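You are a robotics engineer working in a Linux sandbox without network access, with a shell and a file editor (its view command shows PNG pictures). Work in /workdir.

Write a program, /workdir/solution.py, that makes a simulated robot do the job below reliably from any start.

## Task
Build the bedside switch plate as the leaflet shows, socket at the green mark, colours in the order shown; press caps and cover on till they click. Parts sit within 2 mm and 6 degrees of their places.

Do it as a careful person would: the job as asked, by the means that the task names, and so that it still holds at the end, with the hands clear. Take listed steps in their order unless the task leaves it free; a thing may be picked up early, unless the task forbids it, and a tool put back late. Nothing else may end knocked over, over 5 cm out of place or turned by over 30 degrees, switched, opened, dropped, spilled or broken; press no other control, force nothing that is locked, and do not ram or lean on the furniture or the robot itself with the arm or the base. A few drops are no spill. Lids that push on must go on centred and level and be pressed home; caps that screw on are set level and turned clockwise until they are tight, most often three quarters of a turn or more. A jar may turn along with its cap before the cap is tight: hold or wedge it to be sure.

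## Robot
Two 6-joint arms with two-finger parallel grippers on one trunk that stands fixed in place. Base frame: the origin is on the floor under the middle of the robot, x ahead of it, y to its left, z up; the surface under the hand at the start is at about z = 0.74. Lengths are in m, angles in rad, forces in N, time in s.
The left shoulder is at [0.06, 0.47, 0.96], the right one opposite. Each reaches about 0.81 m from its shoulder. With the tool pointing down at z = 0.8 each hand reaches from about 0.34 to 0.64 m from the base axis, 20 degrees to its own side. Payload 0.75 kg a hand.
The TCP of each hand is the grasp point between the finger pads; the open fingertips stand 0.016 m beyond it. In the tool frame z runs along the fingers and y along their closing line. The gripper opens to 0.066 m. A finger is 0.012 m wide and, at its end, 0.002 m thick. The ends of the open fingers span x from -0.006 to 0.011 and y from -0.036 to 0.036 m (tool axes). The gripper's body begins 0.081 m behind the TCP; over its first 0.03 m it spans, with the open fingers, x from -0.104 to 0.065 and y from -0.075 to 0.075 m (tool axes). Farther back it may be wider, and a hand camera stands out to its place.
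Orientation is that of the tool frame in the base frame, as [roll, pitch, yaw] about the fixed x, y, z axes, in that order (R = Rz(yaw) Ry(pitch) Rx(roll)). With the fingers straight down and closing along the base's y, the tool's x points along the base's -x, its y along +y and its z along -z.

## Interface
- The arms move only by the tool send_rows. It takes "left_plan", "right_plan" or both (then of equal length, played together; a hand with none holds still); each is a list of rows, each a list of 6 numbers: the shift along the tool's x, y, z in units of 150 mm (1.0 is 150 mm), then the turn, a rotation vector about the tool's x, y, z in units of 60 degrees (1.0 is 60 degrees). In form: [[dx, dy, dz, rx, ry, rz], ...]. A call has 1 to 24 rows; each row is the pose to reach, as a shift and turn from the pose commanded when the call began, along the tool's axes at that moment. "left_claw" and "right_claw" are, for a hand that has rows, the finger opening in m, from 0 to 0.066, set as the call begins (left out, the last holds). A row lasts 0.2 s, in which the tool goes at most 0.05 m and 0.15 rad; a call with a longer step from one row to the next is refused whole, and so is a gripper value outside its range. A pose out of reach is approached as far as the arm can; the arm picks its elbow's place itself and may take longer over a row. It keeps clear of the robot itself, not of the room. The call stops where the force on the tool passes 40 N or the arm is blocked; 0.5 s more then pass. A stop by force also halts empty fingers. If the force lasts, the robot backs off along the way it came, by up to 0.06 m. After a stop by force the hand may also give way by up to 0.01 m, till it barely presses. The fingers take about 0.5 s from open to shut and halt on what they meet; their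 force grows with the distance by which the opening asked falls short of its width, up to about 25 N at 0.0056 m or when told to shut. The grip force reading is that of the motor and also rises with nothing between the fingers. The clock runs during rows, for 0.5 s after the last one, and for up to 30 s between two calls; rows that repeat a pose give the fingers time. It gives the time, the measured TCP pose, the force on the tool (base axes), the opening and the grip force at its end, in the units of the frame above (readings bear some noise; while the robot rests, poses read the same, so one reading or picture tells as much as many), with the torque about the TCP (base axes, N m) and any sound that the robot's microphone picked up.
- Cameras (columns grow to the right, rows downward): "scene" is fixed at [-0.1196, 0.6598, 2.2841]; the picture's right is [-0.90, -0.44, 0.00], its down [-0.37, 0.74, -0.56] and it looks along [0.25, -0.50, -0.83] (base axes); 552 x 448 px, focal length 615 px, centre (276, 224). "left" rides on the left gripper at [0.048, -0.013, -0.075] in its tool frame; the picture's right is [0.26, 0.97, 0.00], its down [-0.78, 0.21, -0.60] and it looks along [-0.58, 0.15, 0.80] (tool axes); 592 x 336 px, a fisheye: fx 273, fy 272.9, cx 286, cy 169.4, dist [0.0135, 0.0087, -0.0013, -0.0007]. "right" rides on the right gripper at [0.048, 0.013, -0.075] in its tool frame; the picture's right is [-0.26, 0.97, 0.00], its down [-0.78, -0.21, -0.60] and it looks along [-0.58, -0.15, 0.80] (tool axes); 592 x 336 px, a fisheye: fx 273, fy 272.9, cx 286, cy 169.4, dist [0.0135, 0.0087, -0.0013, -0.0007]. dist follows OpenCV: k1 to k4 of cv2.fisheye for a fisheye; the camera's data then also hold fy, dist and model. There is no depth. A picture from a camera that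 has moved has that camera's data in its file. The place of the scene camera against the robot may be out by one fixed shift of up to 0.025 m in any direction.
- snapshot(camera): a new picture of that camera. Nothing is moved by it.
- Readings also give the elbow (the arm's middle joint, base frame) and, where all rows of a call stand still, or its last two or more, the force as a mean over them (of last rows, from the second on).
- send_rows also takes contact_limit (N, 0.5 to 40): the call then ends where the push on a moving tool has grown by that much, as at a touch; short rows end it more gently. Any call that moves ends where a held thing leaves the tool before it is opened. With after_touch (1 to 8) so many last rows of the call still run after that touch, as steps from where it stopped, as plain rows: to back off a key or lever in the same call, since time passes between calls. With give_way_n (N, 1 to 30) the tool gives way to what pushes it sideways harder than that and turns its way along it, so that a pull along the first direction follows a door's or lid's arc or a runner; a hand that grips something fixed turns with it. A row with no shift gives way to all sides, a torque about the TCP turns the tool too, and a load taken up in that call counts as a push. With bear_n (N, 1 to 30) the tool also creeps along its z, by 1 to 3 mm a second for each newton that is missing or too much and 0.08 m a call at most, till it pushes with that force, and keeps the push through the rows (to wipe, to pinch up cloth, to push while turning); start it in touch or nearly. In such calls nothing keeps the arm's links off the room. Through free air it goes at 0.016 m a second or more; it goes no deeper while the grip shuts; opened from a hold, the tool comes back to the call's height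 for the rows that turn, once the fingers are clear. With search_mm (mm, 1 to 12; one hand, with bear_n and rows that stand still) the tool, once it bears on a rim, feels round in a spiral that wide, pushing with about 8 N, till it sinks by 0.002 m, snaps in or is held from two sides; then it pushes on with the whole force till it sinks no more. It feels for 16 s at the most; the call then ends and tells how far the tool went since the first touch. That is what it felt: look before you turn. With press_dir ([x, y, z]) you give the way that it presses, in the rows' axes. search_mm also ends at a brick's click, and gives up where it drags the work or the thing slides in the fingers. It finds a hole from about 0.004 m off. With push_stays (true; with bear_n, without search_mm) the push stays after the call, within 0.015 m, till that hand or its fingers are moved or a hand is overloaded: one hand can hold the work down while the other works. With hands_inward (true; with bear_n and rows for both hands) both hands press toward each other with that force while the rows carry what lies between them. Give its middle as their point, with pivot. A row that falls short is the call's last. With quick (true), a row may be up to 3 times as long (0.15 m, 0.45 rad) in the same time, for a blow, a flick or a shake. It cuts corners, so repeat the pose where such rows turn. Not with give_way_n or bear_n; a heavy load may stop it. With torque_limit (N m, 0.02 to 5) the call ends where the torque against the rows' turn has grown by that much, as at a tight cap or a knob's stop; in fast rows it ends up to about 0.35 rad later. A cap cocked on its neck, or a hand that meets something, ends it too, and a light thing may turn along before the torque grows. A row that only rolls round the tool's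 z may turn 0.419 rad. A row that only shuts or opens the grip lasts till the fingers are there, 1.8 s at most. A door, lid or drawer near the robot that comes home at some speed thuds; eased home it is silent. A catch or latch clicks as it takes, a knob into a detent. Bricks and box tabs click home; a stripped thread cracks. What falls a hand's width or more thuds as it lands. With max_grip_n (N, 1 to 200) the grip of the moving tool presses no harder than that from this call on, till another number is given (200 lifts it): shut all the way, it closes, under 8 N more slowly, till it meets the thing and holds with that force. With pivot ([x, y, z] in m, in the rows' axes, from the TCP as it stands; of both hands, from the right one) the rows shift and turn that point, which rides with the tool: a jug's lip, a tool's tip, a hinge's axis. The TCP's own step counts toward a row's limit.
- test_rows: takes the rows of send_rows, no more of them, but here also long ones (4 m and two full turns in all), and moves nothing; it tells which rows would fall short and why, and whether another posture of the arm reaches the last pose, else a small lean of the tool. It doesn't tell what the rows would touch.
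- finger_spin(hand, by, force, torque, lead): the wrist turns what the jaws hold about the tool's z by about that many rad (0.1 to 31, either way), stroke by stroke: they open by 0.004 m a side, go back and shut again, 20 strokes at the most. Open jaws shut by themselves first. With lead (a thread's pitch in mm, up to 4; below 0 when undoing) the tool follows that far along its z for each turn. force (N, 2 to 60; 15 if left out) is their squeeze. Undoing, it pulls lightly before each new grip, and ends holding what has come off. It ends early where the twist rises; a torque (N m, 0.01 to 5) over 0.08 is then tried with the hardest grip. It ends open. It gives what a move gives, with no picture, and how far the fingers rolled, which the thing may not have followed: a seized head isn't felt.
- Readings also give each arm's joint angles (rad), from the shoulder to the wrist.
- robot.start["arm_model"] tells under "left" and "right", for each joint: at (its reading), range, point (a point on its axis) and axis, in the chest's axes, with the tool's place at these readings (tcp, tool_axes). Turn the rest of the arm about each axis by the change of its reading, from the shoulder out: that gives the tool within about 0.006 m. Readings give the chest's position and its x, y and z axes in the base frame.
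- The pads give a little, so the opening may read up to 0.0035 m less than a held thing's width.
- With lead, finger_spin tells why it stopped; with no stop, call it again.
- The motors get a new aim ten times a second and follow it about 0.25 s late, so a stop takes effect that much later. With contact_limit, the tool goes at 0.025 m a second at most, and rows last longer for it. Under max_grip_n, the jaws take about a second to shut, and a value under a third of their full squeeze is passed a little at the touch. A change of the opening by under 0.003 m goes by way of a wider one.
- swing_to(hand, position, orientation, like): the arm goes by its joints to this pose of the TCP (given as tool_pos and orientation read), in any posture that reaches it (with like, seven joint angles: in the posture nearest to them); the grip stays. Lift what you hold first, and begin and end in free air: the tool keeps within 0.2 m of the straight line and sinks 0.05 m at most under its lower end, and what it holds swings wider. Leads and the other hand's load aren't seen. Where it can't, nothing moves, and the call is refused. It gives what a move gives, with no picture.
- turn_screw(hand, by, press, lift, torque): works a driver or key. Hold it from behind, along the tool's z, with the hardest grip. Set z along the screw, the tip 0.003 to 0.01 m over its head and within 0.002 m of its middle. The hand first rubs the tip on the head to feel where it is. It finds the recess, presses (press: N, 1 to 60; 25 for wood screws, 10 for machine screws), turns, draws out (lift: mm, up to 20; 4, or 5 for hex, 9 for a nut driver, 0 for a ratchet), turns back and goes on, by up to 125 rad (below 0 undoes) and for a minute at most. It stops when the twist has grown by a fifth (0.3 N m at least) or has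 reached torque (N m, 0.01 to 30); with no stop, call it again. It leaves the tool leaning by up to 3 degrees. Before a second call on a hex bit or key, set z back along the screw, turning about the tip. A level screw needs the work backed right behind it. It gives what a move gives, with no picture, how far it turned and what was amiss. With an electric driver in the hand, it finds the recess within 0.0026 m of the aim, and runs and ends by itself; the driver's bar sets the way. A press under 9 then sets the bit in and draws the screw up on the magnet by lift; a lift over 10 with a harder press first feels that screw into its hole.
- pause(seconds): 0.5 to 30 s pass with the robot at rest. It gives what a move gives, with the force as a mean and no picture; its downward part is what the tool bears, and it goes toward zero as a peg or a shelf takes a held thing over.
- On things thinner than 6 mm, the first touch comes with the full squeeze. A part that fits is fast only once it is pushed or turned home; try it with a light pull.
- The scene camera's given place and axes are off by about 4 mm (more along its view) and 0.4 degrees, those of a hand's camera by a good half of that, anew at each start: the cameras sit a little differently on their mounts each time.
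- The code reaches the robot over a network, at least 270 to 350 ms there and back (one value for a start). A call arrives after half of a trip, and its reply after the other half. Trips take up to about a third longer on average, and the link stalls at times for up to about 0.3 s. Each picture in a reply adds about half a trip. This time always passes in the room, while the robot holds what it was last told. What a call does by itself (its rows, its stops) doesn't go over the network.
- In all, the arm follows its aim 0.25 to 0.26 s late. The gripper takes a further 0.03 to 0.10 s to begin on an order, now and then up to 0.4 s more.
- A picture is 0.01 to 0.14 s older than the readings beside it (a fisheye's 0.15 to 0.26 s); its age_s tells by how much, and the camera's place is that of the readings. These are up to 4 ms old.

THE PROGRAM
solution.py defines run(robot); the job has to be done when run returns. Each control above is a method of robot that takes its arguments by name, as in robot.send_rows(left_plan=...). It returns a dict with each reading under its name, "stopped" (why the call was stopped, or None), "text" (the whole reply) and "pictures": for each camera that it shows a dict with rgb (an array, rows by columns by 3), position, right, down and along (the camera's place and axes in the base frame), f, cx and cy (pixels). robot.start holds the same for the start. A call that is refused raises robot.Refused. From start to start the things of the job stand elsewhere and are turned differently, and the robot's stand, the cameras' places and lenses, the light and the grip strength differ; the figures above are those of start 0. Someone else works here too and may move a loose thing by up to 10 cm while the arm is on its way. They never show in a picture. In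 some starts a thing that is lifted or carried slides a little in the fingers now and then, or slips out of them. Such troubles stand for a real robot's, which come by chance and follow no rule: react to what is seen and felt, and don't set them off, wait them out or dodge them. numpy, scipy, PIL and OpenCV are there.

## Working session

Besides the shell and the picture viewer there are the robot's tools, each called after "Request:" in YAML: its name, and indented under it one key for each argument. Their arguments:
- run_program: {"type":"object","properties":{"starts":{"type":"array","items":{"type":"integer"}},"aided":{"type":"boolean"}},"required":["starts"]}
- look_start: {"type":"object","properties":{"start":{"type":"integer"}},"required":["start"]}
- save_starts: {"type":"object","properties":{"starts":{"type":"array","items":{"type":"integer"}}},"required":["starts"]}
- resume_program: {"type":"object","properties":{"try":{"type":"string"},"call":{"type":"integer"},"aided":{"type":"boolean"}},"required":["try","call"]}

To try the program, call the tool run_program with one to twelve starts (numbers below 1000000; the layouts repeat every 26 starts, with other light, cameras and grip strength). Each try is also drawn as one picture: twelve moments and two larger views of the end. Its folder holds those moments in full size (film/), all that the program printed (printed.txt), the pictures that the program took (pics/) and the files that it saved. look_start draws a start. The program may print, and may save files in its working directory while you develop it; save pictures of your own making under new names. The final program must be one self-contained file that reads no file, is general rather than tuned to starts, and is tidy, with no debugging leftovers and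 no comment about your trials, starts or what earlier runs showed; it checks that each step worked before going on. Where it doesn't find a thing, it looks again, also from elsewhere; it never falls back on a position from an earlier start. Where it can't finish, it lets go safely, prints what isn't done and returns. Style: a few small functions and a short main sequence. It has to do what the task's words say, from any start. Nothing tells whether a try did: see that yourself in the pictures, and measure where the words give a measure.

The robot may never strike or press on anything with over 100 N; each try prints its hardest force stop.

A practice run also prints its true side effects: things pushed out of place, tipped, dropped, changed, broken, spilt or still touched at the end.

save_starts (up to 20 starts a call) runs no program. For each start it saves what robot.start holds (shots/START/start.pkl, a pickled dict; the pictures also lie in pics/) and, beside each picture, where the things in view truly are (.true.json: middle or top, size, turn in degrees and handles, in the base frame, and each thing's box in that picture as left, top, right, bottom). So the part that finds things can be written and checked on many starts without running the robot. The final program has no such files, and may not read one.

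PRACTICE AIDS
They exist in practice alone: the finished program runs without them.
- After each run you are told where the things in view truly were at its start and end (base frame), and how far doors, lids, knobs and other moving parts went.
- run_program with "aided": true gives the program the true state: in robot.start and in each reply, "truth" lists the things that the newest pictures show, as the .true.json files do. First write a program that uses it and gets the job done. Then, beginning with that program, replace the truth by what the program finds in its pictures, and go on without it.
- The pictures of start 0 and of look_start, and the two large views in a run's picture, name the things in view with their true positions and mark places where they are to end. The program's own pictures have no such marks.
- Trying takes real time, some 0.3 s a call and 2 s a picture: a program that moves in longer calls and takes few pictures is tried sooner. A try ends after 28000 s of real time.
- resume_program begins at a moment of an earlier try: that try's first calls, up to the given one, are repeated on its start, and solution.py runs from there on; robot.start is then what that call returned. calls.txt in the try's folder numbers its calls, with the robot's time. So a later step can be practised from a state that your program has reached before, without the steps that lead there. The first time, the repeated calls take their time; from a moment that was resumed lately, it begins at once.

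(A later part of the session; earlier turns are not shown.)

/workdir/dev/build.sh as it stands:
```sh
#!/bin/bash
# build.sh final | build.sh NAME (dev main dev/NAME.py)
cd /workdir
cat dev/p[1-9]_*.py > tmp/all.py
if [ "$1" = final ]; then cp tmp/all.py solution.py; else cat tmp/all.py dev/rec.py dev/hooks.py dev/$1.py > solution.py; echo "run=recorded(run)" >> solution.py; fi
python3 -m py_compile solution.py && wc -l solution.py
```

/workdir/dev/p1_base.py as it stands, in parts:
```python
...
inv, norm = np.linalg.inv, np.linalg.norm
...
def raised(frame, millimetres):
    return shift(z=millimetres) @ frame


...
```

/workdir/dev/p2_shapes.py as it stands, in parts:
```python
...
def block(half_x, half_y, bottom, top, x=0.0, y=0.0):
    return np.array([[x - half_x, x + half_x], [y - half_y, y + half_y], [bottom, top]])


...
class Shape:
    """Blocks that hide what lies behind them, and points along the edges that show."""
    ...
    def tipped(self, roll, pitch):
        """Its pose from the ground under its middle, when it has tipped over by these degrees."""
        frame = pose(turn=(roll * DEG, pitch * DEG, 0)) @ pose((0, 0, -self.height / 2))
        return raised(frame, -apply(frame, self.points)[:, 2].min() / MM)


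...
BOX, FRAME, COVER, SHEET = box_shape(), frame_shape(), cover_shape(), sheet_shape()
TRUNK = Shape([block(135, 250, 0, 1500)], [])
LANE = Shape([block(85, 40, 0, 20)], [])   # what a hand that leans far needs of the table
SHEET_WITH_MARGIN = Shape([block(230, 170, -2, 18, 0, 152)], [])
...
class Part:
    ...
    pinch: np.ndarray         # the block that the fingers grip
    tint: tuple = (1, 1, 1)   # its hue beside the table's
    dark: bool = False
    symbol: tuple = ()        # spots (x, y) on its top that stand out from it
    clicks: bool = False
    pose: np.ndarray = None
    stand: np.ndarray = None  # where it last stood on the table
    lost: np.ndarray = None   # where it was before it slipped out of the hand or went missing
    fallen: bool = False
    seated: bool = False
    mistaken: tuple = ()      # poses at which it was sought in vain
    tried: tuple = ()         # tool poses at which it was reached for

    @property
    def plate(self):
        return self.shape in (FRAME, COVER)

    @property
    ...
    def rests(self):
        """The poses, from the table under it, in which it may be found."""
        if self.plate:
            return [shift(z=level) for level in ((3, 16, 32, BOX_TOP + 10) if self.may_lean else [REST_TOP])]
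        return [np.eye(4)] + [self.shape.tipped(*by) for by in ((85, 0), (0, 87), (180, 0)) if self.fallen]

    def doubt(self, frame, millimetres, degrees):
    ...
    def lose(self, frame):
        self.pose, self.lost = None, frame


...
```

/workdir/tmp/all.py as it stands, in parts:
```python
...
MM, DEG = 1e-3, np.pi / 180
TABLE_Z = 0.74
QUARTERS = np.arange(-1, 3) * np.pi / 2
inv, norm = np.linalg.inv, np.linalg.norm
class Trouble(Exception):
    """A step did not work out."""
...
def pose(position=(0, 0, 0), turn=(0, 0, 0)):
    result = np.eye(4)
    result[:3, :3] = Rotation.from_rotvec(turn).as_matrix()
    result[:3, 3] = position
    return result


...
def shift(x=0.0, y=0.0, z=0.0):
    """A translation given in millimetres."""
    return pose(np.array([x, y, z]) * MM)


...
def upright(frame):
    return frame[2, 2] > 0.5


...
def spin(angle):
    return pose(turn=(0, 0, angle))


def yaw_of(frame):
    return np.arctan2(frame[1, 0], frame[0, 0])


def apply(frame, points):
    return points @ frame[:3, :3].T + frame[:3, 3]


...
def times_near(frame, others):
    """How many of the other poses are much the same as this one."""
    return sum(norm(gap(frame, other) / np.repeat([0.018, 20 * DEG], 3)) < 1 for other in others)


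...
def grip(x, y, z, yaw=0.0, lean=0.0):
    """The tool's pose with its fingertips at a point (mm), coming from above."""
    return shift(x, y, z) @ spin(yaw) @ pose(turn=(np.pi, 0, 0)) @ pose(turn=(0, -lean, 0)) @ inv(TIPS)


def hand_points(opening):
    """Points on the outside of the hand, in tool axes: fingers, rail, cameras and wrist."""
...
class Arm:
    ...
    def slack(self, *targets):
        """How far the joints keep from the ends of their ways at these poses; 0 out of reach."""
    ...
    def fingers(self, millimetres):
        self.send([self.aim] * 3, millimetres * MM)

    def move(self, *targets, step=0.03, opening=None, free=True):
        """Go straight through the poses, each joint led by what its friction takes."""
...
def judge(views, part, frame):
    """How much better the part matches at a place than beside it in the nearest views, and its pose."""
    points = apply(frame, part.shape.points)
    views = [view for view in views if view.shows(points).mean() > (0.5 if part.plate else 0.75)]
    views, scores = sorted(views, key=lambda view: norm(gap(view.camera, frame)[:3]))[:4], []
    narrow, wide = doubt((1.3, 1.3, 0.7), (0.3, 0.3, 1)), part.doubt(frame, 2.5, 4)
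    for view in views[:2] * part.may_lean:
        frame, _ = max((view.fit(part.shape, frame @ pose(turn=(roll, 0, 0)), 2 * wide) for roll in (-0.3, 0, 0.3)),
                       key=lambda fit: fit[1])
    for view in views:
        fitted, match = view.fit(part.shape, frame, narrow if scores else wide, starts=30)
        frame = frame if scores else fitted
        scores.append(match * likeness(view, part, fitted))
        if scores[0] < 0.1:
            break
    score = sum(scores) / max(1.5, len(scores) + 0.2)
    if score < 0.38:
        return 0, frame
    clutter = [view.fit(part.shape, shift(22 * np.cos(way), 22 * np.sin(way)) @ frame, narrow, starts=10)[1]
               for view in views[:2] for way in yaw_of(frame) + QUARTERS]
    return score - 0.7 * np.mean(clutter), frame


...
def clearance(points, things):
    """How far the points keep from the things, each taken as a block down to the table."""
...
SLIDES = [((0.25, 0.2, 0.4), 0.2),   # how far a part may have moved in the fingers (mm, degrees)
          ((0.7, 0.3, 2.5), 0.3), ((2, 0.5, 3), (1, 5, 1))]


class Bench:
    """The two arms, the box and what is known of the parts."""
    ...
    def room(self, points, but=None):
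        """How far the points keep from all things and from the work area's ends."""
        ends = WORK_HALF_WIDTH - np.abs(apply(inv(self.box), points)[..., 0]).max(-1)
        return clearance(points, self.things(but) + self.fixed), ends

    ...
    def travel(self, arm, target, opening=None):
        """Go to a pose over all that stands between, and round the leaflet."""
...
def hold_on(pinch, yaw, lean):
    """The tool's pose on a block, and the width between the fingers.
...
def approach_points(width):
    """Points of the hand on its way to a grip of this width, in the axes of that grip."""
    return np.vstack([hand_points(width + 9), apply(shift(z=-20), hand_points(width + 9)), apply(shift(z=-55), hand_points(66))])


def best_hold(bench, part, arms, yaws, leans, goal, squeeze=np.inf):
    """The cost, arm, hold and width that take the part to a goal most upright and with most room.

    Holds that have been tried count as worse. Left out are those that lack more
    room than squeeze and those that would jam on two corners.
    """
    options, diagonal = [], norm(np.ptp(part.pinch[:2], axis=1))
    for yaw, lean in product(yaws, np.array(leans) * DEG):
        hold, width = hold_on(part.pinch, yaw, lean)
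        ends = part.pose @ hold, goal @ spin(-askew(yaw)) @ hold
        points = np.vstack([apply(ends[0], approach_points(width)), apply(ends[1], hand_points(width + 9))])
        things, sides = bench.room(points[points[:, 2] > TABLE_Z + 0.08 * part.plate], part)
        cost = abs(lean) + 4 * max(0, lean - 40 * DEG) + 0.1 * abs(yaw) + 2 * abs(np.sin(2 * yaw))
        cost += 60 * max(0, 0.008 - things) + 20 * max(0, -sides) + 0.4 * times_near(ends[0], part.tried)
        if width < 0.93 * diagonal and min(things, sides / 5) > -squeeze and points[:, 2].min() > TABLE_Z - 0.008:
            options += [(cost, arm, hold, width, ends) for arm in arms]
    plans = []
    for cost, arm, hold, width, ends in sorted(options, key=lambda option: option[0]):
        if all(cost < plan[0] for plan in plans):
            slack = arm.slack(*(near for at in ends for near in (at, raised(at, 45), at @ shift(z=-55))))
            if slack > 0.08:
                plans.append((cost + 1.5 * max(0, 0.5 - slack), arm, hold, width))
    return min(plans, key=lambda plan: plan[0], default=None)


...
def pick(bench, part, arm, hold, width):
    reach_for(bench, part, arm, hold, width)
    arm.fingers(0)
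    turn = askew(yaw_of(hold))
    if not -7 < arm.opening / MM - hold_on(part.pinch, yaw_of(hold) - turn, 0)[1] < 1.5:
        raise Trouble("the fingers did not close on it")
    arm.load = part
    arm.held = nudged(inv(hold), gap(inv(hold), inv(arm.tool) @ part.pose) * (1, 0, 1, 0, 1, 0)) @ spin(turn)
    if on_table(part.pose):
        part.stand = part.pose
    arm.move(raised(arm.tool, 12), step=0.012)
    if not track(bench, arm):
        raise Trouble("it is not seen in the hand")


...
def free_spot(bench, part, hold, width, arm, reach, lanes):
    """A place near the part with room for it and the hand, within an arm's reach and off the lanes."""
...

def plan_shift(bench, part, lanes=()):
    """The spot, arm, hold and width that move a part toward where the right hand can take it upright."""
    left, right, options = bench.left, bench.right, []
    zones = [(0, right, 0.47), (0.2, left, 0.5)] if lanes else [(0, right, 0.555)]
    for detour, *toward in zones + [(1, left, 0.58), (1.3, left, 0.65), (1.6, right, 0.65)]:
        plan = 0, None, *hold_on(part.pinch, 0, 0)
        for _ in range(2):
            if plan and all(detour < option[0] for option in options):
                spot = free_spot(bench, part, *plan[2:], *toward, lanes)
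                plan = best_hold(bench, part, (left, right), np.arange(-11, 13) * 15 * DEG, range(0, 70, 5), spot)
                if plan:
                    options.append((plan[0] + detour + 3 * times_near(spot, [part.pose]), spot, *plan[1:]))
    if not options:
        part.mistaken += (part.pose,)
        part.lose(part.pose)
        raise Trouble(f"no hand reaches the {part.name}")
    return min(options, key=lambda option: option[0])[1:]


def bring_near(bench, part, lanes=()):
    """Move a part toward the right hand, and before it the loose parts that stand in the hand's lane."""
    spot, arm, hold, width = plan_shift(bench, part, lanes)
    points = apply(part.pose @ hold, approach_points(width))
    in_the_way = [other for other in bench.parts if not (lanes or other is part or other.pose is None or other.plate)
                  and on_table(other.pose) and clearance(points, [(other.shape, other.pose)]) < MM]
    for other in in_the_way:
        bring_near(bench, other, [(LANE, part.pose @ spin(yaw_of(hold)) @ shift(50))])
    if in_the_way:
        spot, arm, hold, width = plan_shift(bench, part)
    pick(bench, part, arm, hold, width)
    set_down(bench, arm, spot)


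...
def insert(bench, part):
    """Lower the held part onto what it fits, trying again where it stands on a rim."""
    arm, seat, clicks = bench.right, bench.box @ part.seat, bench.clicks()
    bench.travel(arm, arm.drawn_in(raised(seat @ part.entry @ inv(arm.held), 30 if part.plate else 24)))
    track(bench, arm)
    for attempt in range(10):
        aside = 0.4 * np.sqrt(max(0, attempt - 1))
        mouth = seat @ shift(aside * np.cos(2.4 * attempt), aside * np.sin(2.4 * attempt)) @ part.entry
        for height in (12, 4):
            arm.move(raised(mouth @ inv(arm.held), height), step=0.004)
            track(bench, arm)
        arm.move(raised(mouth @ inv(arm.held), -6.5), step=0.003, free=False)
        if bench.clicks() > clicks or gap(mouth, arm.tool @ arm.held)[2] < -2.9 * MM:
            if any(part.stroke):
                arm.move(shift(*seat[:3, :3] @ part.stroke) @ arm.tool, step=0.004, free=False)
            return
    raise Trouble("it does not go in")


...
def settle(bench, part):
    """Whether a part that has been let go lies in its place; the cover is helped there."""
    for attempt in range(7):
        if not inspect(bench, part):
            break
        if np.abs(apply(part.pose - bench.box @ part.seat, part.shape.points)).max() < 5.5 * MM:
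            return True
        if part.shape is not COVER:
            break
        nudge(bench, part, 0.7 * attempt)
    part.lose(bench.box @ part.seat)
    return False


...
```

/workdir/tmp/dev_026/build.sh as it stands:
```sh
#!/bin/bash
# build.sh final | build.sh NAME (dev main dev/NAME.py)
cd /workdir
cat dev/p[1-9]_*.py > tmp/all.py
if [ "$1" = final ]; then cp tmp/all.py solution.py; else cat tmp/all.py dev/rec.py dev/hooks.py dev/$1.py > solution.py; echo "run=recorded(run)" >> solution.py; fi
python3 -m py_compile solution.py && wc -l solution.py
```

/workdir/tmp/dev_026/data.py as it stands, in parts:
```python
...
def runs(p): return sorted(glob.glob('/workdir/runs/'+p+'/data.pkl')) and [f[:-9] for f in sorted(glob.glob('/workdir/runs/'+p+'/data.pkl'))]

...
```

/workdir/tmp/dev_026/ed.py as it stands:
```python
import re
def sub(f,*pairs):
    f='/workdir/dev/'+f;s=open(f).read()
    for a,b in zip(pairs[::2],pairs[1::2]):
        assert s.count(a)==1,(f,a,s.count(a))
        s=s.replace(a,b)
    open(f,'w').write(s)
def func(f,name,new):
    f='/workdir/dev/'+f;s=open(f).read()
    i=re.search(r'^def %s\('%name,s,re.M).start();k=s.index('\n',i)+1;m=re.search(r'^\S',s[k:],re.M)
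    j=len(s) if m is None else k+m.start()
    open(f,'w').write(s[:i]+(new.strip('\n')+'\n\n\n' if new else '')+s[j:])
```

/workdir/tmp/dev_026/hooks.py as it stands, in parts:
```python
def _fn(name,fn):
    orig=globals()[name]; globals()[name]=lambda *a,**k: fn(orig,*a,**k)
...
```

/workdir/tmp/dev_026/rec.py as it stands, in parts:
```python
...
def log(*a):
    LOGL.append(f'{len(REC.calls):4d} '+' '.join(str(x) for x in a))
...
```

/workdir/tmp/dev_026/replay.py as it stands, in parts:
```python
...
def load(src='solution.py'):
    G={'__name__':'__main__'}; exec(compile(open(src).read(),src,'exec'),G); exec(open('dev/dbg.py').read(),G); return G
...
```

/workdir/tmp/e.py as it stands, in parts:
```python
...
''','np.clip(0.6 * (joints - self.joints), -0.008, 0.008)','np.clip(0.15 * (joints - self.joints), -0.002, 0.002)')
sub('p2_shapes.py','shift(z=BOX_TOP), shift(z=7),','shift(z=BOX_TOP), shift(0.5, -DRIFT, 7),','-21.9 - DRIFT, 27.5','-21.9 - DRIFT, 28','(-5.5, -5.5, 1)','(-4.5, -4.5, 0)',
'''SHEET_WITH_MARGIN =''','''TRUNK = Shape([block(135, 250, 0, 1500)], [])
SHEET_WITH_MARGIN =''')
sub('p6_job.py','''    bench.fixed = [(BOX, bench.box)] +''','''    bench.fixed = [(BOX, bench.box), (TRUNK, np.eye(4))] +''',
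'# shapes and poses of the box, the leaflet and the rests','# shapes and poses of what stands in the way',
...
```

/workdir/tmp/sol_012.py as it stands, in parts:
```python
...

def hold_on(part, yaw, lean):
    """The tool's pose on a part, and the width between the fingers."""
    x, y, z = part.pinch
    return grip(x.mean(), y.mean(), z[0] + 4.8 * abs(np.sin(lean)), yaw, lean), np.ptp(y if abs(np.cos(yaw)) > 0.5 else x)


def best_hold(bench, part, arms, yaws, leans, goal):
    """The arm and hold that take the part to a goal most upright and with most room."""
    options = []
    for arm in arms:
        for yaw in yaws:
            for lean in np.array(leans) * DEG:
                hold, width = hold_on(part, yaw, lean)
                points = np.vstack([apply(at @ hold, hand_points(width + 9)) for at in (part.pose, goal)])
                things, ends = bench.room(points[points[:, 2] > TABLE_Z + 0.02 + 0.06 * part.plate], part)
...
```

View /workdir/tmp/a.png

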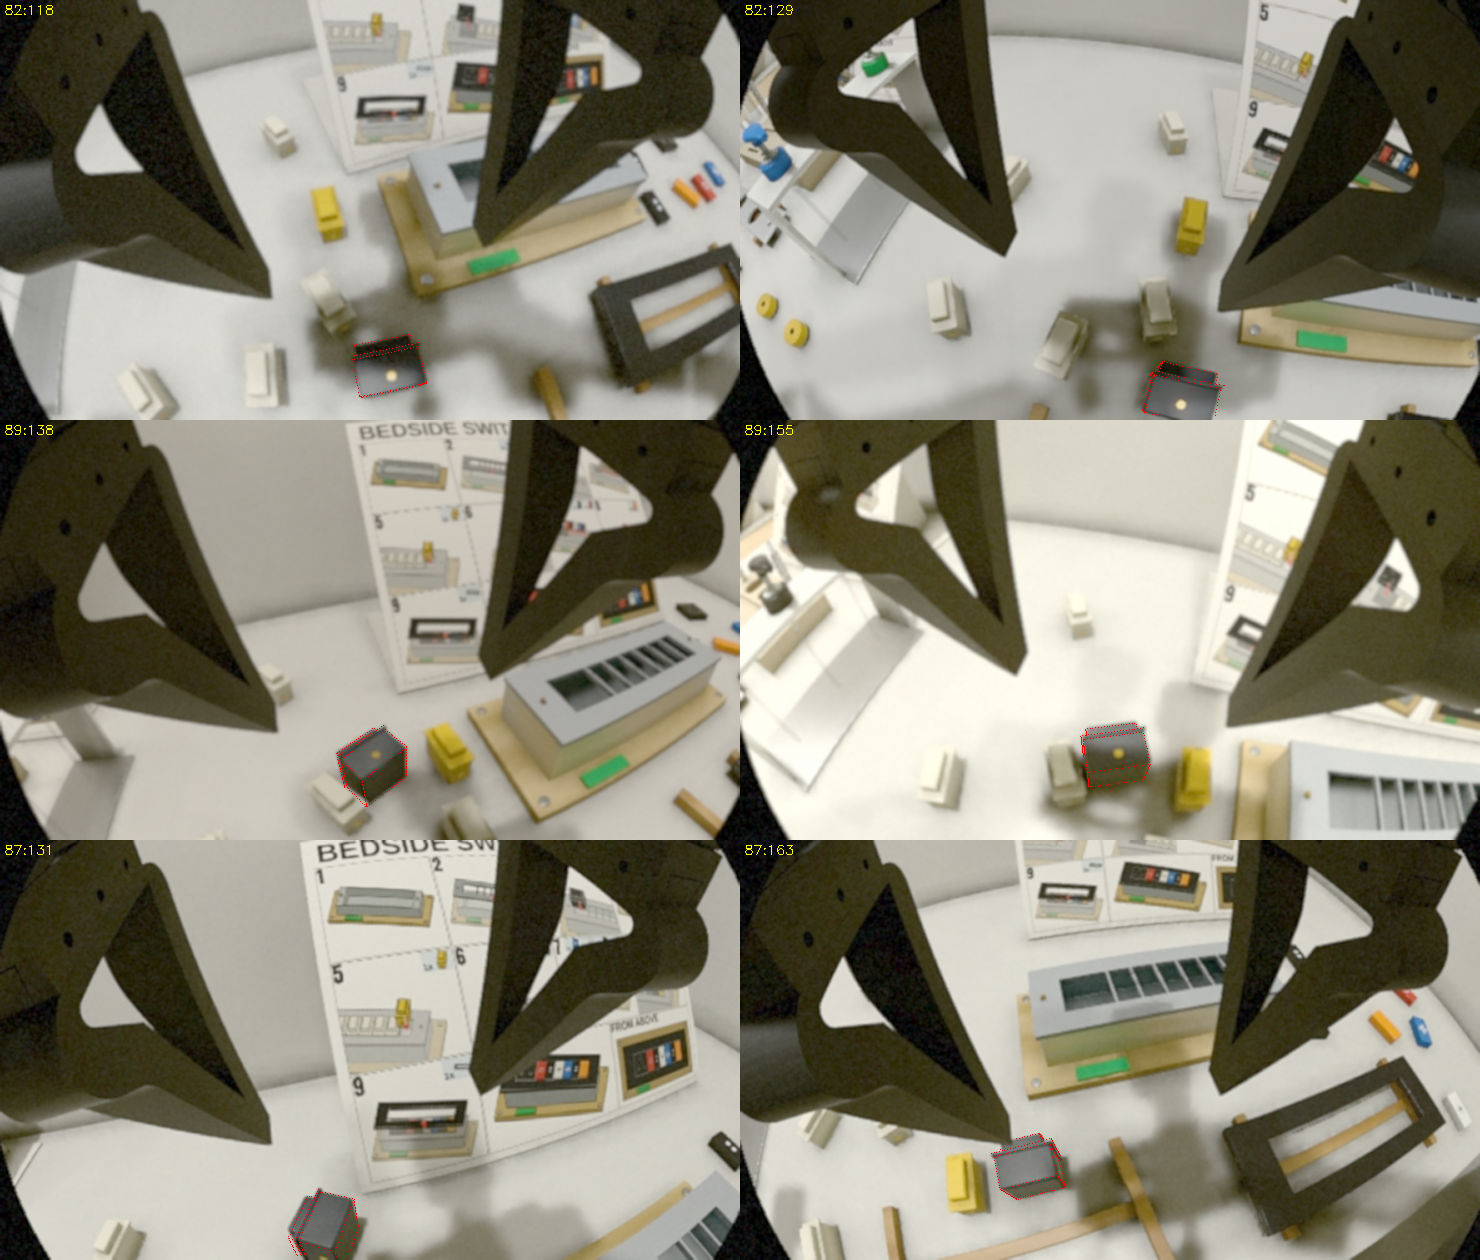

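```bash
cd /workdir; python3 - <<'E'
import sys;sys.path.insert(0,'dev')
from ed import *
sub('p2_shapes.py','''    fallen: bool = False
''','','''        return [np.eye(4)] + [self.shape.tipped(*by) for by in ((85, 0), (0, 87), (180, 0)) if self.fallen]
''','''        may_lie = not (self.clicks or self.lost is None)
        return [np.eye(4)] + [self.shape.tipped(*by) for by in ((85, 0), (0, 87), (180, 0)) if may_lie]
''','LANE = Shape([block(85, 40, 0, 20)], [])','LANE = Shape([block(135, 40, 0, 20)], [])')
sub('p5_find.py','return score - 0.7 * np.mean(clutter), frame','return score - 0.7 * np.mean(clutter) - 0.05 * (not upright(frame)), frame')
func('p6_job.py','plan_shift','''
def shifts(bench, part, lanes):
    """Ways to move a part toward where the right hand can take it upright: cost, spot, arm, hold and width."""
    left, right, options = bench.left, bench.right, []
    zones = [(0, right, 0.47), (0.2, left, 0.5)] if lanes else [(0, right, 0.555)]
    for detour, *toward in zones + [(1, left, 0.58), (1.3, left, 0.65), (1.6, right, 0.65)]:
        plan = 0, None, *hold_on(part.pinch, 0, 0)
        for _ in range(2):
            if plan and all(detour < option[0] for option in options):
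                spot = free_spot(bench, part, *plan[2:], *toward, lanes)
                plan = best_hold(bench, part, (left, right), np.arange(-11, 13) * 15 * DEG, range(0, 70, 5), spot)
                if plan:
                    options.append((plan[0] + detour + 3 * times_near(spot, [part.pose]), spot, *plan[1:]))
    return options


def rightings(bench, part, lanes):
    """Ways to stand a fallen module up, or else to lay it down with its top toward the robot."""
    arms, options = (bench.left, bench.right), []
    grounds = [free_spot(bench, part, *hold_on(part.pinch, 0, 0), arm, 0.53, lanes) for arm in arms]
    for ground, eighths, rest in product(grounds, range(8), part.rests()):
        spot = ground @ spin(eighths * np.pi / 4) @ rest
        if upright(spot) or spot[0, 2] < -0.5:
            plan = best_hold(bench, part, arms, QUARTERS, (45, -45, -65, -88, -110, -135), spot)
            if plan:
                options.append((plan[0] + 1.5 * (not upright(spot)), spot, *plan[1:]))
    return options


def plan_shift(bench, part, lanes=()):
    options = (shifts if upright(part.pose) else rightings)(bench, part, lanes)
    if not options:
        part.mistaken += (part.pose,)
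        part.lose(part.pose)
        raise Trouble(f"no hand reaches the {part.name}")
    return min(options, key=lambda option: option[0])[1:]
''')
sub('p6_job.py','[(LANE, part.pose @ spin(yaw_of(hold)) @ shift(50))]','[(LANE, pose(part.pose[:3, 3]) @ spin(yaw_of(part.pose @ hold)))]','for attempt in range(7):\n        try','for attempt in range(10):\n        try')
E
dev/build.sh m3; cat > tmp/r6.py <<'E'
import sys,time;sys.path.insert(0,'dev')
from data import *
rng=np.random.default_rng(int(sys.argv[2]))
for d in runs(sys.argv[1]):
    D=pickle.load(open(d+'/data.pkl','rb'));r=next(r for r in D if r.get('parts') and r['parts'][0][1])
    st,calls=pickle.load(open(d+'/log.pkl','rb'))
    b=Bench(NS(start=st,Refused=Exception));b.box=r['box'];b.fixed=[(BOX,b.box),(TRUNK,np.eye(4))]
    sh=[float(x) for x in next(l for l in open(d+'/dev.txt') if 'SHEET' in l).split('[')[1].split(']')[0].split()]
    b.fixed+=[(SHEET_WITH_MARGIN,b.box@shift(*sh[:2])@spin(sh[2]*DEG)@pose(turn=(62*DEG,0,0)))]
    for a,j in((b.left,[0.838,0.035,1.976,0,1.1,0.843]),(b.right,[.4,.2,1.8,0,1.2,-.5])): a.error=[q for q in D if q.get('side')==a.side][-1]['error'];a.joints=np.array(j)
    for k in range(5):
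        for p,(a,s) in zip(b.parts,r['parts']): p.pose,p.seated=a,s
        p=b.parts[rng.choice([1,1,2])];p.lost=p.pose;ri=rng.choice([1,2,1,2,3])
        while 1:
            p.pose=pose((rng.uniform(.32,.6),rng.uniform(-.2,.1),TABLE_Z))@spin(rng.uniform(-3.14,3.14))@p.rests()[ri]
            if b.room(apply(p.pose,p.shape.points)*(1,1,0)+(0,0,.74),p)[0]>.004: break
        o=[];t0=time.time()
        f=lambda f:'(%d %d t%d a%d)'%(*f[:2,3]*1e3,np.arccos(f[2,2])/DEG,np.arctan2(f[1,2],f[0,2])/DEG if abs(f[2,2])<.5 else yaw_of(f)/DEG)
        o.append(f(p.pose))
        for n in range(4):
            try: spot,arm,hold,w=plan_shift(b,p)
            except Trouble: o.append('NONE');break
            e=p.pose@hold,spot@hold
            o.append('%s L%d/%d room %d/%d sl %.1f/%.1f'%(arm.side[0],*[np.arccos(-x[2,2])/DEG*np.sign(-x[2,0]) for x in e],1e3*b.room(apply(e[0],approach_points(w)),p)[0],1e3*b.room(apply(e[1],hand_points(w+9)),p)[0],arm.slack(e[0]),arm.slack(e[1])));o.append(f(spot));p.pose=spot
            if upright(spot): break
        print(d[-3:],p.name[:2],'%ds'%(time.time()-t0),*o,flush=True)
E
export SRC=tmp/all.py OMP_NUM_THREADS=1; timeout 500 python3 tmp/r6.py '026_start2[0-3]' 1 > tmp/o1 2>&1 & timeout 500 python3 tmp/r6.py '026_start1[13]*' 2 > tmp/o2 2>&1; wait; cat tmp/o1 tmp/o2
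```

```text
1445 solution.py
t20 so 2s (373 -83 t85 a163) r L40/-45 room 16/20 sl 0.8/0.5 (323 11 t0 a-179)
t20 so 2s (591 71 t87 a80) NONE
t20 so 2s (335 -24 t85 a-104) r L40/-45 room 30/35 sl 0.2/0.3 (323 11 t0 a135)
t20 so 4s (490 70 t85 a-56) l L-3/-3 room 15/15 sl 0.3/1.0 (379 76 t85 a-179) l L40/-45 room 13/10 sl 0.9/0.8 (339 -19 t0 a-44)
t20 sw 3s (571 46 t87 a135) l L22/22 room 3/25 sl 0.6/1.0 (379 44 t87 a-179) l L42/-45 room 18/37 sl 0.7/0.6 (362 44 t0 a45)
t21 so 2s (318 -12 t85 a60) l L40/-45 room -1/0 sl 1.1/0.5 (293 -3 t0 a0)
t21 sw 3s (337 47 t180 a-120) l L45/-49 room -1/0 sl 0.5/1.2 (312 57 t85 a-134) r L40/-45 room -3/13 sl 0.2/0.3 (301 44 t0 a135)
t21 so 2s (429 47 t87 a47) l L42/-45 room 8/8 sl 0.4/1.0 (427 143 t0 a45)
t21 so 7s (340 -122 t180 a94) r L45/-48 room 6/-16 sl 0.9/1.0 (306 -15 t87 a135) l L22/22 room 32/34 sl 0.6/0.6 (306 -15 t87 a135) l L22/22 room 32/34 sl 0.6/0.6 (306 -15 t87 a135) l L22/22 room 32/34 sl 0.6/0.6 (306 -15 t87 a135)
t21 so 1s (341 -78 t87 a-28) r L41/-45 room -18/20 sl 0.9/0.5 (293 -3 t0 a90)
t22 so 1s (484 74 t87 a98) l L42/-45 room 0/4 sl 1.0/0.7 (332 19 t0 a-87)
t22 so 2s (456 51 t87 a-73) r L42/-45 room -18/8 sl 0.3/0.5 (332 19 t0 a92)
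t22 sw 3s (361 35 t87 a-112) r L22/22 room 5/17 sl 0.7/0.8 (349 27 t87 a-177) l L42/-45 room -12/4 sl 0.6/0.7 (332 27 t0 a-87)
t22 sw 3s (341 -54 t87 a169) l L22/22 room 47/19 sl 0.7/0.7 (322 -9 t87 a137) l L42/-45 room -6/3 sl 0.2/0.6 (309 2 t0 a-87)
t22 sw 6s (339 -139 t87 a22) r L-1/-1 room 13/41 sl 1.2/0.9 (298 -18 t87 a137) l L22/22 room 23/26 sl 0.7/0.7 (298 -18 t87 a137) l L22/22 room 23/26 sl 0.7/0.7 (298 -18 t87 a137) l L22/22 room 23/26 sl 0.7/0.7 (298 -18 t87 a137)
t23 so 2s (374 99 t87 a-124) l L42/-45 room 9/9 sl 0.5/0.5 (320 -9 t0 a-89)
t23 sw 1s (377 18 t85 a-170) r L40/-45 room 16/8 sl 0.6/0.7 (344 -33 t0 a-179)
t23 so 1s (348 -153 t85 a159) r L40/-45 room -5/21 sl 0.8/0.5 (280 -9 t0 a-179)
t23 so 1s (333 32 t85 a-35) r L40/-45 room -5/12 sl 0.5/0.5 (320 30 t0 a-179)
t23 so 1s (322 -86 t87 a66) l L42/-45 room -5/16 sl 0.7/0.9 (280 -9 t0 a-134)
110 sw 1s (326 -131 t87 a56) NONE
110 so 2s (347 -61 t85 a-29) r L40/-45 room -20/-12 sl 0.8/1.0 (307 2 t0 a-134)
110 sw 3s (446 64 t85 a9) l L-3/-3 room 3/26 sl 0.4/0.9 (347 42 t85 a-179) l L40/-45 room -7/4 sl 0.5/1.0 (330 42 t0 a-44)
110 sw 1s (355 -152 t87 a-107) r L42/-45 room 0/31 sl 0.5/0.9 (348 -149 t0 a-44)
110 so 1s (510 54 t180 a51) NONE
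119 so 2s (431 80 t85 a-49) NONE
119 so 3s (330 10 t180 a-15) r L45/-49 room 30/-28 sl 0.2/0.8 (336 0 t85 a134) l L40/-45 room 18/22 sl 0.1/0.2 (324 12 t0 a44)
119 so 3s (374 -148 t180 a-114) r L45/-49 room 24/-23 sl 1.2/1.0 (320 -7 t85 a134) l L40/-45 room 2/3 sl 0.2/0.9 (308 4 t0 a-45)
119 sw 5s (330 -63 t87 a-4) r L22/22 room 1/46 sl 0.8/0.5 (304 8 t87 a-135) r L22/22 room 31/48 sl 0.5/0.6 (320 24 t87 a-135) r L42/-45 room -4/33 sl 0.2/0.2 (324 28 t0 a44)
119 so 1s (461 64 t87 a90) l L42/-45 room 9/9 sl 1.1/0.7 (348 27 t0 a-90)
139 so 1s (324 -126 t85 a63) l L40/-45 room 3/5 sl 0.5/0.5 (299 0 t0 a0)
139 so 3s (340 -109 t87 a-176) r L22/22 room 40/52 sl 0.8/0.6 (311 12 t87 a-134) r L42/-45 room -10/26 sl 0.2/0.3 (315 16 t0 a45)
139 so 3s (321 -155 t180 a-104) l L45/-48 room 15/-9 sl 0.3/1.0 (311 12 t87 a-134) r L42/-45 room -10/26 sl 0.2/0.3 (315 16 t0 a45)
139 sw 1s (580 72 t85 a111) l L40/-45 room 39/4 sl 0.8/0.7 (330 57 t0 a0)
139 sw 1s (493 37 t87 a-156) r L41/-45 room -3/12 sl 0.7/0.6 (331 33 t0 a90)
```

```bash
cd /workdir; python3 - <<'E'
import sys;sys.path.insert(0,'dev')
from ed import *
func('p6_job.py','shifts','')
func('p6_job.py','rightings','')
func('p6_job.py','plan_shift','''
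def stopovers(bench, part, aside):
    """How a part may be put down next: the detour's cost, its pose from the spot, and an arm with its reach.

    A standing part goes toward the right hand. A fallen one is stood up, or
    else laid down with its top toward the robot.
    """
    left, right = bench.left, bench.right
    if upright(part.pose):
        zones = [(0, right, 0.47), (0.2, left, 0.5)] if aside else [(0, right, 0.555)]
        zones += [(1, left, 0.58), (1.3, left, 0.65), (1.6, right, 0.65)]
        return [(detour, np.eye(4), arm, reach) for detour, arm, reach in zones]
    lies = [spin(eighths * np.pi / 4) @ rest for rest in part.rests() for eighths in range(8)]
    return [(0 if upright(lie) else 1.5, lie, arm, 0.55) for lie in lies for arm in (left, right)
            if upright(lie) or lie[1, 2] < -0.5]


def plan_shift(bench, part, lanes=()):
    """The spot, arm, hold and width for a part's next move on the table."""
    yaws, leans = STANDING_HOLDS if upright(part.pose) else LYING_HOLDS
    options = []
    for detour, *goal in stopovers(bench, part, bool(lanes)):
        plan = 0, None, *hold_on(part, 0, 0)
        for _ in range(2):
            if plan and all(detour < option[0] for option in options):
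                spot = free_spot(bench, part, *plan[2:], *goal, lanes)
                plan = best_hold(bench, part, (bench.left, bench.right), yaws, leans, spot)
                if plan:
                    options.append((plan[0] + detour + 3 * times_near(spot, [part.pose]), spot, *plan[1:]))
    if not options:
        part.mistaken += (part.pose,)
        part.lose(part.pose)
        raise Trouble(f"no hand reaches the {part.name}")
    return min(options, key=lambda option: option[0])[1:]
''')
func('p6_job.py','hold_on','''
def hold_on(part, yaw, lean):
    """The tool's pose on a part, and the width between the fingers.

    For the farthest reaches the fingers move toward a standing part's near end, and lean no more.
    """
    (x, y, _), size = part.pinch.mean(1), np.ptp(part.pinch[:2], axis=1)
    heading, share = np.array([np.cos(yaw), np.sin(yaw)]), 0
    if upright(part.pose):
        lean, share = min(lean, 55 * DEG), max(0, lean / DEG - 45) / 20
    short = share * (np.ptp(size * np.abs(heading)) / 2 - 2) - 7 * np.sin(lean)
    tool = shift(*short * heading) @ grip(x, y, part.pinch[2, 0] + 4.8 * abs(np.sin(lean)), yaw, lean)
    return tool, size[::-1] @ np.abs(heading)
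''')
func('p6_job.py','free_spot','''
def free_spot(bench, part, hold, width, lie, arm, reach, lanes):
    """A pose near the part with room for it and the hand, within an arm's reach and off the lanes."""
    x, y = np.meshgrid(np.arange(-340, 340, 8), np.arange(-190, 120, 8))
    spots, lie = apply(bench.box, np.c_[x.ravel(), y.ravel(), np.zeros(x.size)] * MM), spin(yaw_of(bench.box)) @ lie
    footprint = spots[:, None] + apply(lie, part.shape.points[::3]) * (1, 1, 0) - (0, 0, 0.02)
    hand = spots[:, None] + apply(lie @ hold, hand_points(width))
    room = np.min([bench.room(footprint, part)[0], bench.room(hand, part)[0], clearance(footprint, lanes)], axis=0)
    stretch = norm((spots - arm.chain.pivots[1])[:, :2], axis=1)
    cost = norm(spots - part.pose[:3, 3], axis=1) + 20 * (0.022 - room).clip(0) + 20 * (stretch - reach).clip(0)
    return pose(spots[cost.argmin()]) @ lie
''')
sub('p6_job.py','hold_on(part.pinch, yaw, lean)','hold_on(part, yaw, lean)','hold_on(part.pinch, yaw_of(hold) - turn, 0)','hold_on(part, yaw_of(hold) - turn, 0)',
'''(1, 5, 1))]
''','''(1, 5, 1))]
STANDING_HOLDS = np.arange(-11, 13) * 15 * DEG, range(0, 70, 5)   # yaws, and leans in degrees
LYING_HOLDS = QUARTERS, [side * lean for side in (-1, 1) for lean in (35, 45, 55, 70, 88, 110, 135)]
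''')
E
sed -i 's/hold_on(part.pinch,/hold_on(part,/' tmp/dry.py
dev/build.sh m3; export SRC=tmp/all.py OMP_NUM_THREADS=1; timeout 500 python3 tmp/r6.py '026_start2[0-3]' 1 > tmp/o1 2>&1 & timeout 500 python3 tmp/r6.py '026_start1[13]*' 2 > tmp/o2 2>&1; wait; cat tmp/o1 tmp/o2 | sed 's/room //g'
```

```text
1447 solution.py
t20 so 19s (373 -83 t85 a163) r L40/-45 16/31 sl 0.8/0.8 (356 -83 t0 a45)
t20 so 19s (591 71 t87 a80) NONE
t20 so 18s (335 -24 t85 a-104) r L50/-34 31/21 sl 0.7/0.5 (331 -28 t0 a-179)
t20 so 44s (490 70 t85 a-56) l L-3/-3 15/22 sl 0.3/0.7 (388 20 t85 a-179) l L40/-45 29/12 sl 0.8/1.0 (362 60 t0 a-44)
t20 sw 26s (571 46 t87 a135) l L-32/55 1/16 sl 0.4/0.8 (371 -19 t0 a-89)
t21 so 17s (318 -12 t85 a60) l L-50/34 -1/7 sl 1.1/1.0 (301 -3 t0 a-44)
t21 sw 48s (337 47 t180 a-120) l L45/-49 -1/8 sl 0.5/1.1 (305 41 t85 a-134) r L40/-45 -11/13 sl 0.2/0.3 (301 44 t0 a135)
t21 so 16s (429 47 t87 a47) l L42/-45 8/21 sl 0.4/1.0 (363 141 t0 a0)
t21 so 42s (340 -122 t180 a94) r L45/-48 6/2 sl 0.9/1.3 (407 -357 t87 a135) r L42/-45 2/15 sl 1.3/0.9 (312 -162 t0 a-89)
t21 so 31s (341 -78 t87 a-28) r L41/-45 -18/21 sl 0.9/0.6 (294 -27 t0 a90)
t22 so 31s (484 74 t87 a98) l L42/-45 0/2 sl 1.0/0.7 (333 3 t0 a-87)
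t22 so 31s (456 51 t87 a-73) r L42/-45 -18/8 sl 0.3/0.5 (332 19 t0 a92)
t22 sw 14s (361 35 t87 a-112) r L52/-35 8/19 sl 0.3/0.7 (357 12 t0 a2)
t22 sw 46s (341 -54 t87 a169) l L32/32 9/24 sl 0.7/0.6 (356 -72 t87 a137) l L52/-35 8/22 sl 0.3/0.5 (276 24 t0 a-87)
t22 sw 69s (339 -139 t87 a22) r L17/17 3/46 sl 1.0/0.8 (299 -42 t87 a137) l L17/17 39/8 sl 1.0/1.0 (361 0 t87 a137) l L52/-35 -8/8 sl 0.5/0.7 (333 -4 t0 a-87)
t23 so 19s (374 99 t87 a-124) l L42/-45 9/20 sl 0.5/0.8 (359 102 t0 a45)
110 sw 22s (326 -131 t87 a56) r L-32/55 -10/24 sl 0.6/0.6 (323 -5 t0 a45)
110 so 28s (347 -61 t85 a-29) r L40/-45 -20/20 sl 0.8/0.5 (315 -13 t0 a-179)
110 sw 35s (446 64 t85 a9) l L-3/-3 3/8 sl 0.4/1.0 (426 131 t85 a-179) l L40/-45 1/3 sl 0.8/0.9 (322 10 t0 a-44)
110 sw 16s (355 -152 t87 a-107) r L42/-45 0/28 sl 0.5/0.8 (308 -149 t0 a-89)
110 so 20s (510 54 t180 a51) NONE
119 so 49s (431 80 t85 a-49) l L3/3 17/14 sl 0.6/0.6 (389 27 t85 a179) l L40/-45 11/10 sl 0.8/0.6 (299 -51 t0 a-45)
119 so 40s (330 10 t180 a-15) r L45/-49 30/21 sl 0.2/1.5 (315 -519 t85 a134) r L-50/34 5/16 sl 1.5/1.3 (319 -507 t0 a-45)
119 so 41s (374 -148 t180 a-114) r L45/-49 24/21 sl 1.2/1.5 (315 -519 t85 a134) r L-50/34 5/16 sl 1.5/1.3 (319 -507 t0 a-45)
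119 sw 42s (330 -63 t87 a-4) r L17/17 8/21 sl 0.9/0.7 (343 -16 t87 a134) l L52/-34 3/21 sl 0.5/0.6 (332 -4 t0 a-90)
119 so 31s (461 64 t87 a90) l L42/-45 9/9 sl 1.1/0.7 (348 27 t0 a-90)
139 so 20s (324 -126 t85 a63) l L40/-45 3/7 sl 0.5/0.9 (299 -23 t0 a-44)
139 so 54s (340 -109 t87 a-176) r L32/32 10/36 sl 0.8/1.1 (352 -122 t87 a135) r L42/-45 28/31 sl 0.8/1.0 (356 -126 t0 a-44)
139 so 42s (321 -155 t180 a-104) r L45/-48 15/16 sl 0.7/0.8 (475 -433 t87 a135) r L42/-45 8/9 sl 1.1/0.7 (448 -509 t0 a0)
139 sw 23s (580 72 t85 a111) l L40/-45 39/13 sl 0.8/0.8 (291 -39 t0 a-44)
139 sw 16s (493 37 t87 a-156) r L41/-45 -3/4 sl 0.7/0.6 (339 49 t0 a90)
```

```bash
cd /workdir; cp dev/m3.py dev/m5.py; cat >> dev/m5.py <<'E'
SAB={}
def _sab(o,b,part,arm,hold,width):
    o(b,part,arm,hold,width)
    if not SAB:
        SAB['rng']=np.random.default_rng(int(abs(b.box[0,3])*1e7));SAB['part']=b.parts[SAB['rng'].choice([1,1,1,3,5,7])];SAB['n']=1
    if part is SAB['part'] and SAB['n']:
        SAB['n']-=1;rng=SAB['rng']
        for _ in range(300):
            at=pose((rng.uniform(.35,.52),rng.uniform(-.1,.1),TABLE_Z+.03))@spin(rng.uniform(-3.14,3.14))@pose(turn=(0,60*DEG,0))@spin(rng.choice(QUARTERS))
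            t=at@inv(arm.held)
            if -t[2,2]>.55 and b.room(apply(at,part.shape.points)*(1,1,0)+(0,0,.74),part)[0]>.004 and b.room(apply(t,hand_points(66)),part)[0]>.003 and apply(t,hand_points(66))[:,2].min()>.745 and arm.slack(t,raised(t,50))>.15: break
        else: log('NOTE no sabotage');return
        b.travel(arm,t);arm.fingers(66);arm.move(raised(t,50));arm.fingers(0);raise Trouble('sabotage')
_fn('pick',_sab)
E
dev/build.sh m3; echo 3 9 0 12 | P=1 xargs -P2 -n1 python3 tmp/dry.py; dev/build.sh m5
```

```text
1447 solution.py
9 45s cl39@10 16 r0 l55 l30 r0 r8 l0 r0 l0 r0 l0 r0 l25 r0 r35 r0 r0 r12 r0 r12 r0 r0 r0 r0 []
9 PLAN socket module left lean55 s4 yaw-90 [559 54] room 4 8 slack 0.13 0.86
9 PLAN socket module left lean30 s-3 yaw-90 [351 -2] room 9 28 slack 0.49 0.80
9 PLAN switch module left lean0 s0 yaw0 [367 -10] room 29 22 slack 0.83 0.56
9 PLAN switch module left lean0 s0 yaw180 [367 -10] room 40 22 slack 1.16 0.52
9 PLAN switch module left lean0 s0 yaw-90 [359 -10] room 37 34 slack 1.11 0.57
9 PLAN switch module left lean25 s-2 yaw-90 [375 -18] room 70 40 slack 0.46 0.79
9 PLAN lamp module right lean35 s-4 yaw-90 [375 -18] room 0 36 slack 0.42 0.95
3 64s cl51@1 16 r0 l20 l50 r12 r25 r4 l20 r0 l20 r0 l20 r0 l20 r0 l35 r0 r12 r0 r0 r0 r16 r0 r0 r0 []
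3 PLAN socket module left lean50 s-1 yaw-105 [409 -42] room -4 15 slack 0.28 0.84
3 PLAN switch module left lean20 s-2 yaw-90 [393 110] room 20 12 slack 0.47 0.92
3 PLAN socket module left lean50 s-1 yaw-105 [409 -42] room 9 15 slack 0.28 0.84
3 PLAN switch module right lean25 s-2 yaw0 [409 -42] room 7 8 slack 0.51 0.93
3 PLAN switch module left lean20 s-2 yaw-90 [401 -34] room 12 36 slack 0.92 0.51
3 PLAN switch module left lean20 s-2 yaw-90 [401 -34] room 15 36 slack 0.84 0.51
3 PLAN switch module left lean20 s-2 yaw-90 [401 -34] room 49 36 slack 0.73 0.51
3 PLAN switch module left lean20 s-2 yaw-90 [401 -34] room 75 36 slack 1.02 0.51
3 PLAN lamp module left lean35 s-4 yaw180 [409 -42] room 58 19 slack 0.54 0.88
0 32s cl41@1 16 r0 l40 r0 l0 r0 r12 l5 r0 l5 r0 l5 r0 l35 r0 r0 r0 r0 r12 r8 r0 r0 r0 []
0 PLAN socket module left lean40 s-4 yaw-90 [375 -18] room 2 20 slack 0.34 0.69
0 PLAN switch module left lean0 s0 yaw0 [383 -18] room 9 22 slack 0.34 0.40
0 PLAN switch module left lean5 s0 yaw-90 [375 -18] room 28 25 slack 1.23 0.51
0 PLAN switch module left lean5 s0 yaw-90 [375 -18] room 36 25 slack 1.28 0.51
0 PLAN switch module left lean5 s0 yaw-90 [375 -18] room 59 25 slack 0.72 0.51
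0 PLAN lamp module left lean35 s-4 yaw180 [383 -18] room 44 22 slack 0.52 0.70
12 40s cl34@8 16 r0 l25 r12 r20 r4 l25 r0 l20 r0 l25 r0 l20 r0 l40 r0 r30 r12 r0 r0 r4 r0 r0 r0 r0 []
12 PLAN socket module left lean25 s-2 yaw-90 [409 -42] room 20 30 slack 0.48 0.48
12 PLAN switch module right lean20 s-2 yaw0 [409 -42] room 10 12 slack 0.43 1.04
12 PLAN switch module left lean25 s-2 yaw-90 [409 -42] room 33 37 slack 0.81 0.48
12 PLAN switch module left lean20 s-2 yaw-90 [409 -42] room 36 37 slack 0.65 0.39
12 PLAN switch module left lean25 s-2 yaw-90 [409 -42] room 34 37 slack 1.14 0.48
12 PLAN switch module left lean20 s-2 yaw-90 [409 -42] room 57 37 slack 0.95 0.39
12 PLAN lamp module left lean40 s-4 yaw-90 [409 -42] room 10 32 slack 0.21 0.65
12 PLAN socket face right lean30 s-3 yaw0 [609 -386] room 16 17 slack 0.46 0.71
1461 solution.py
```

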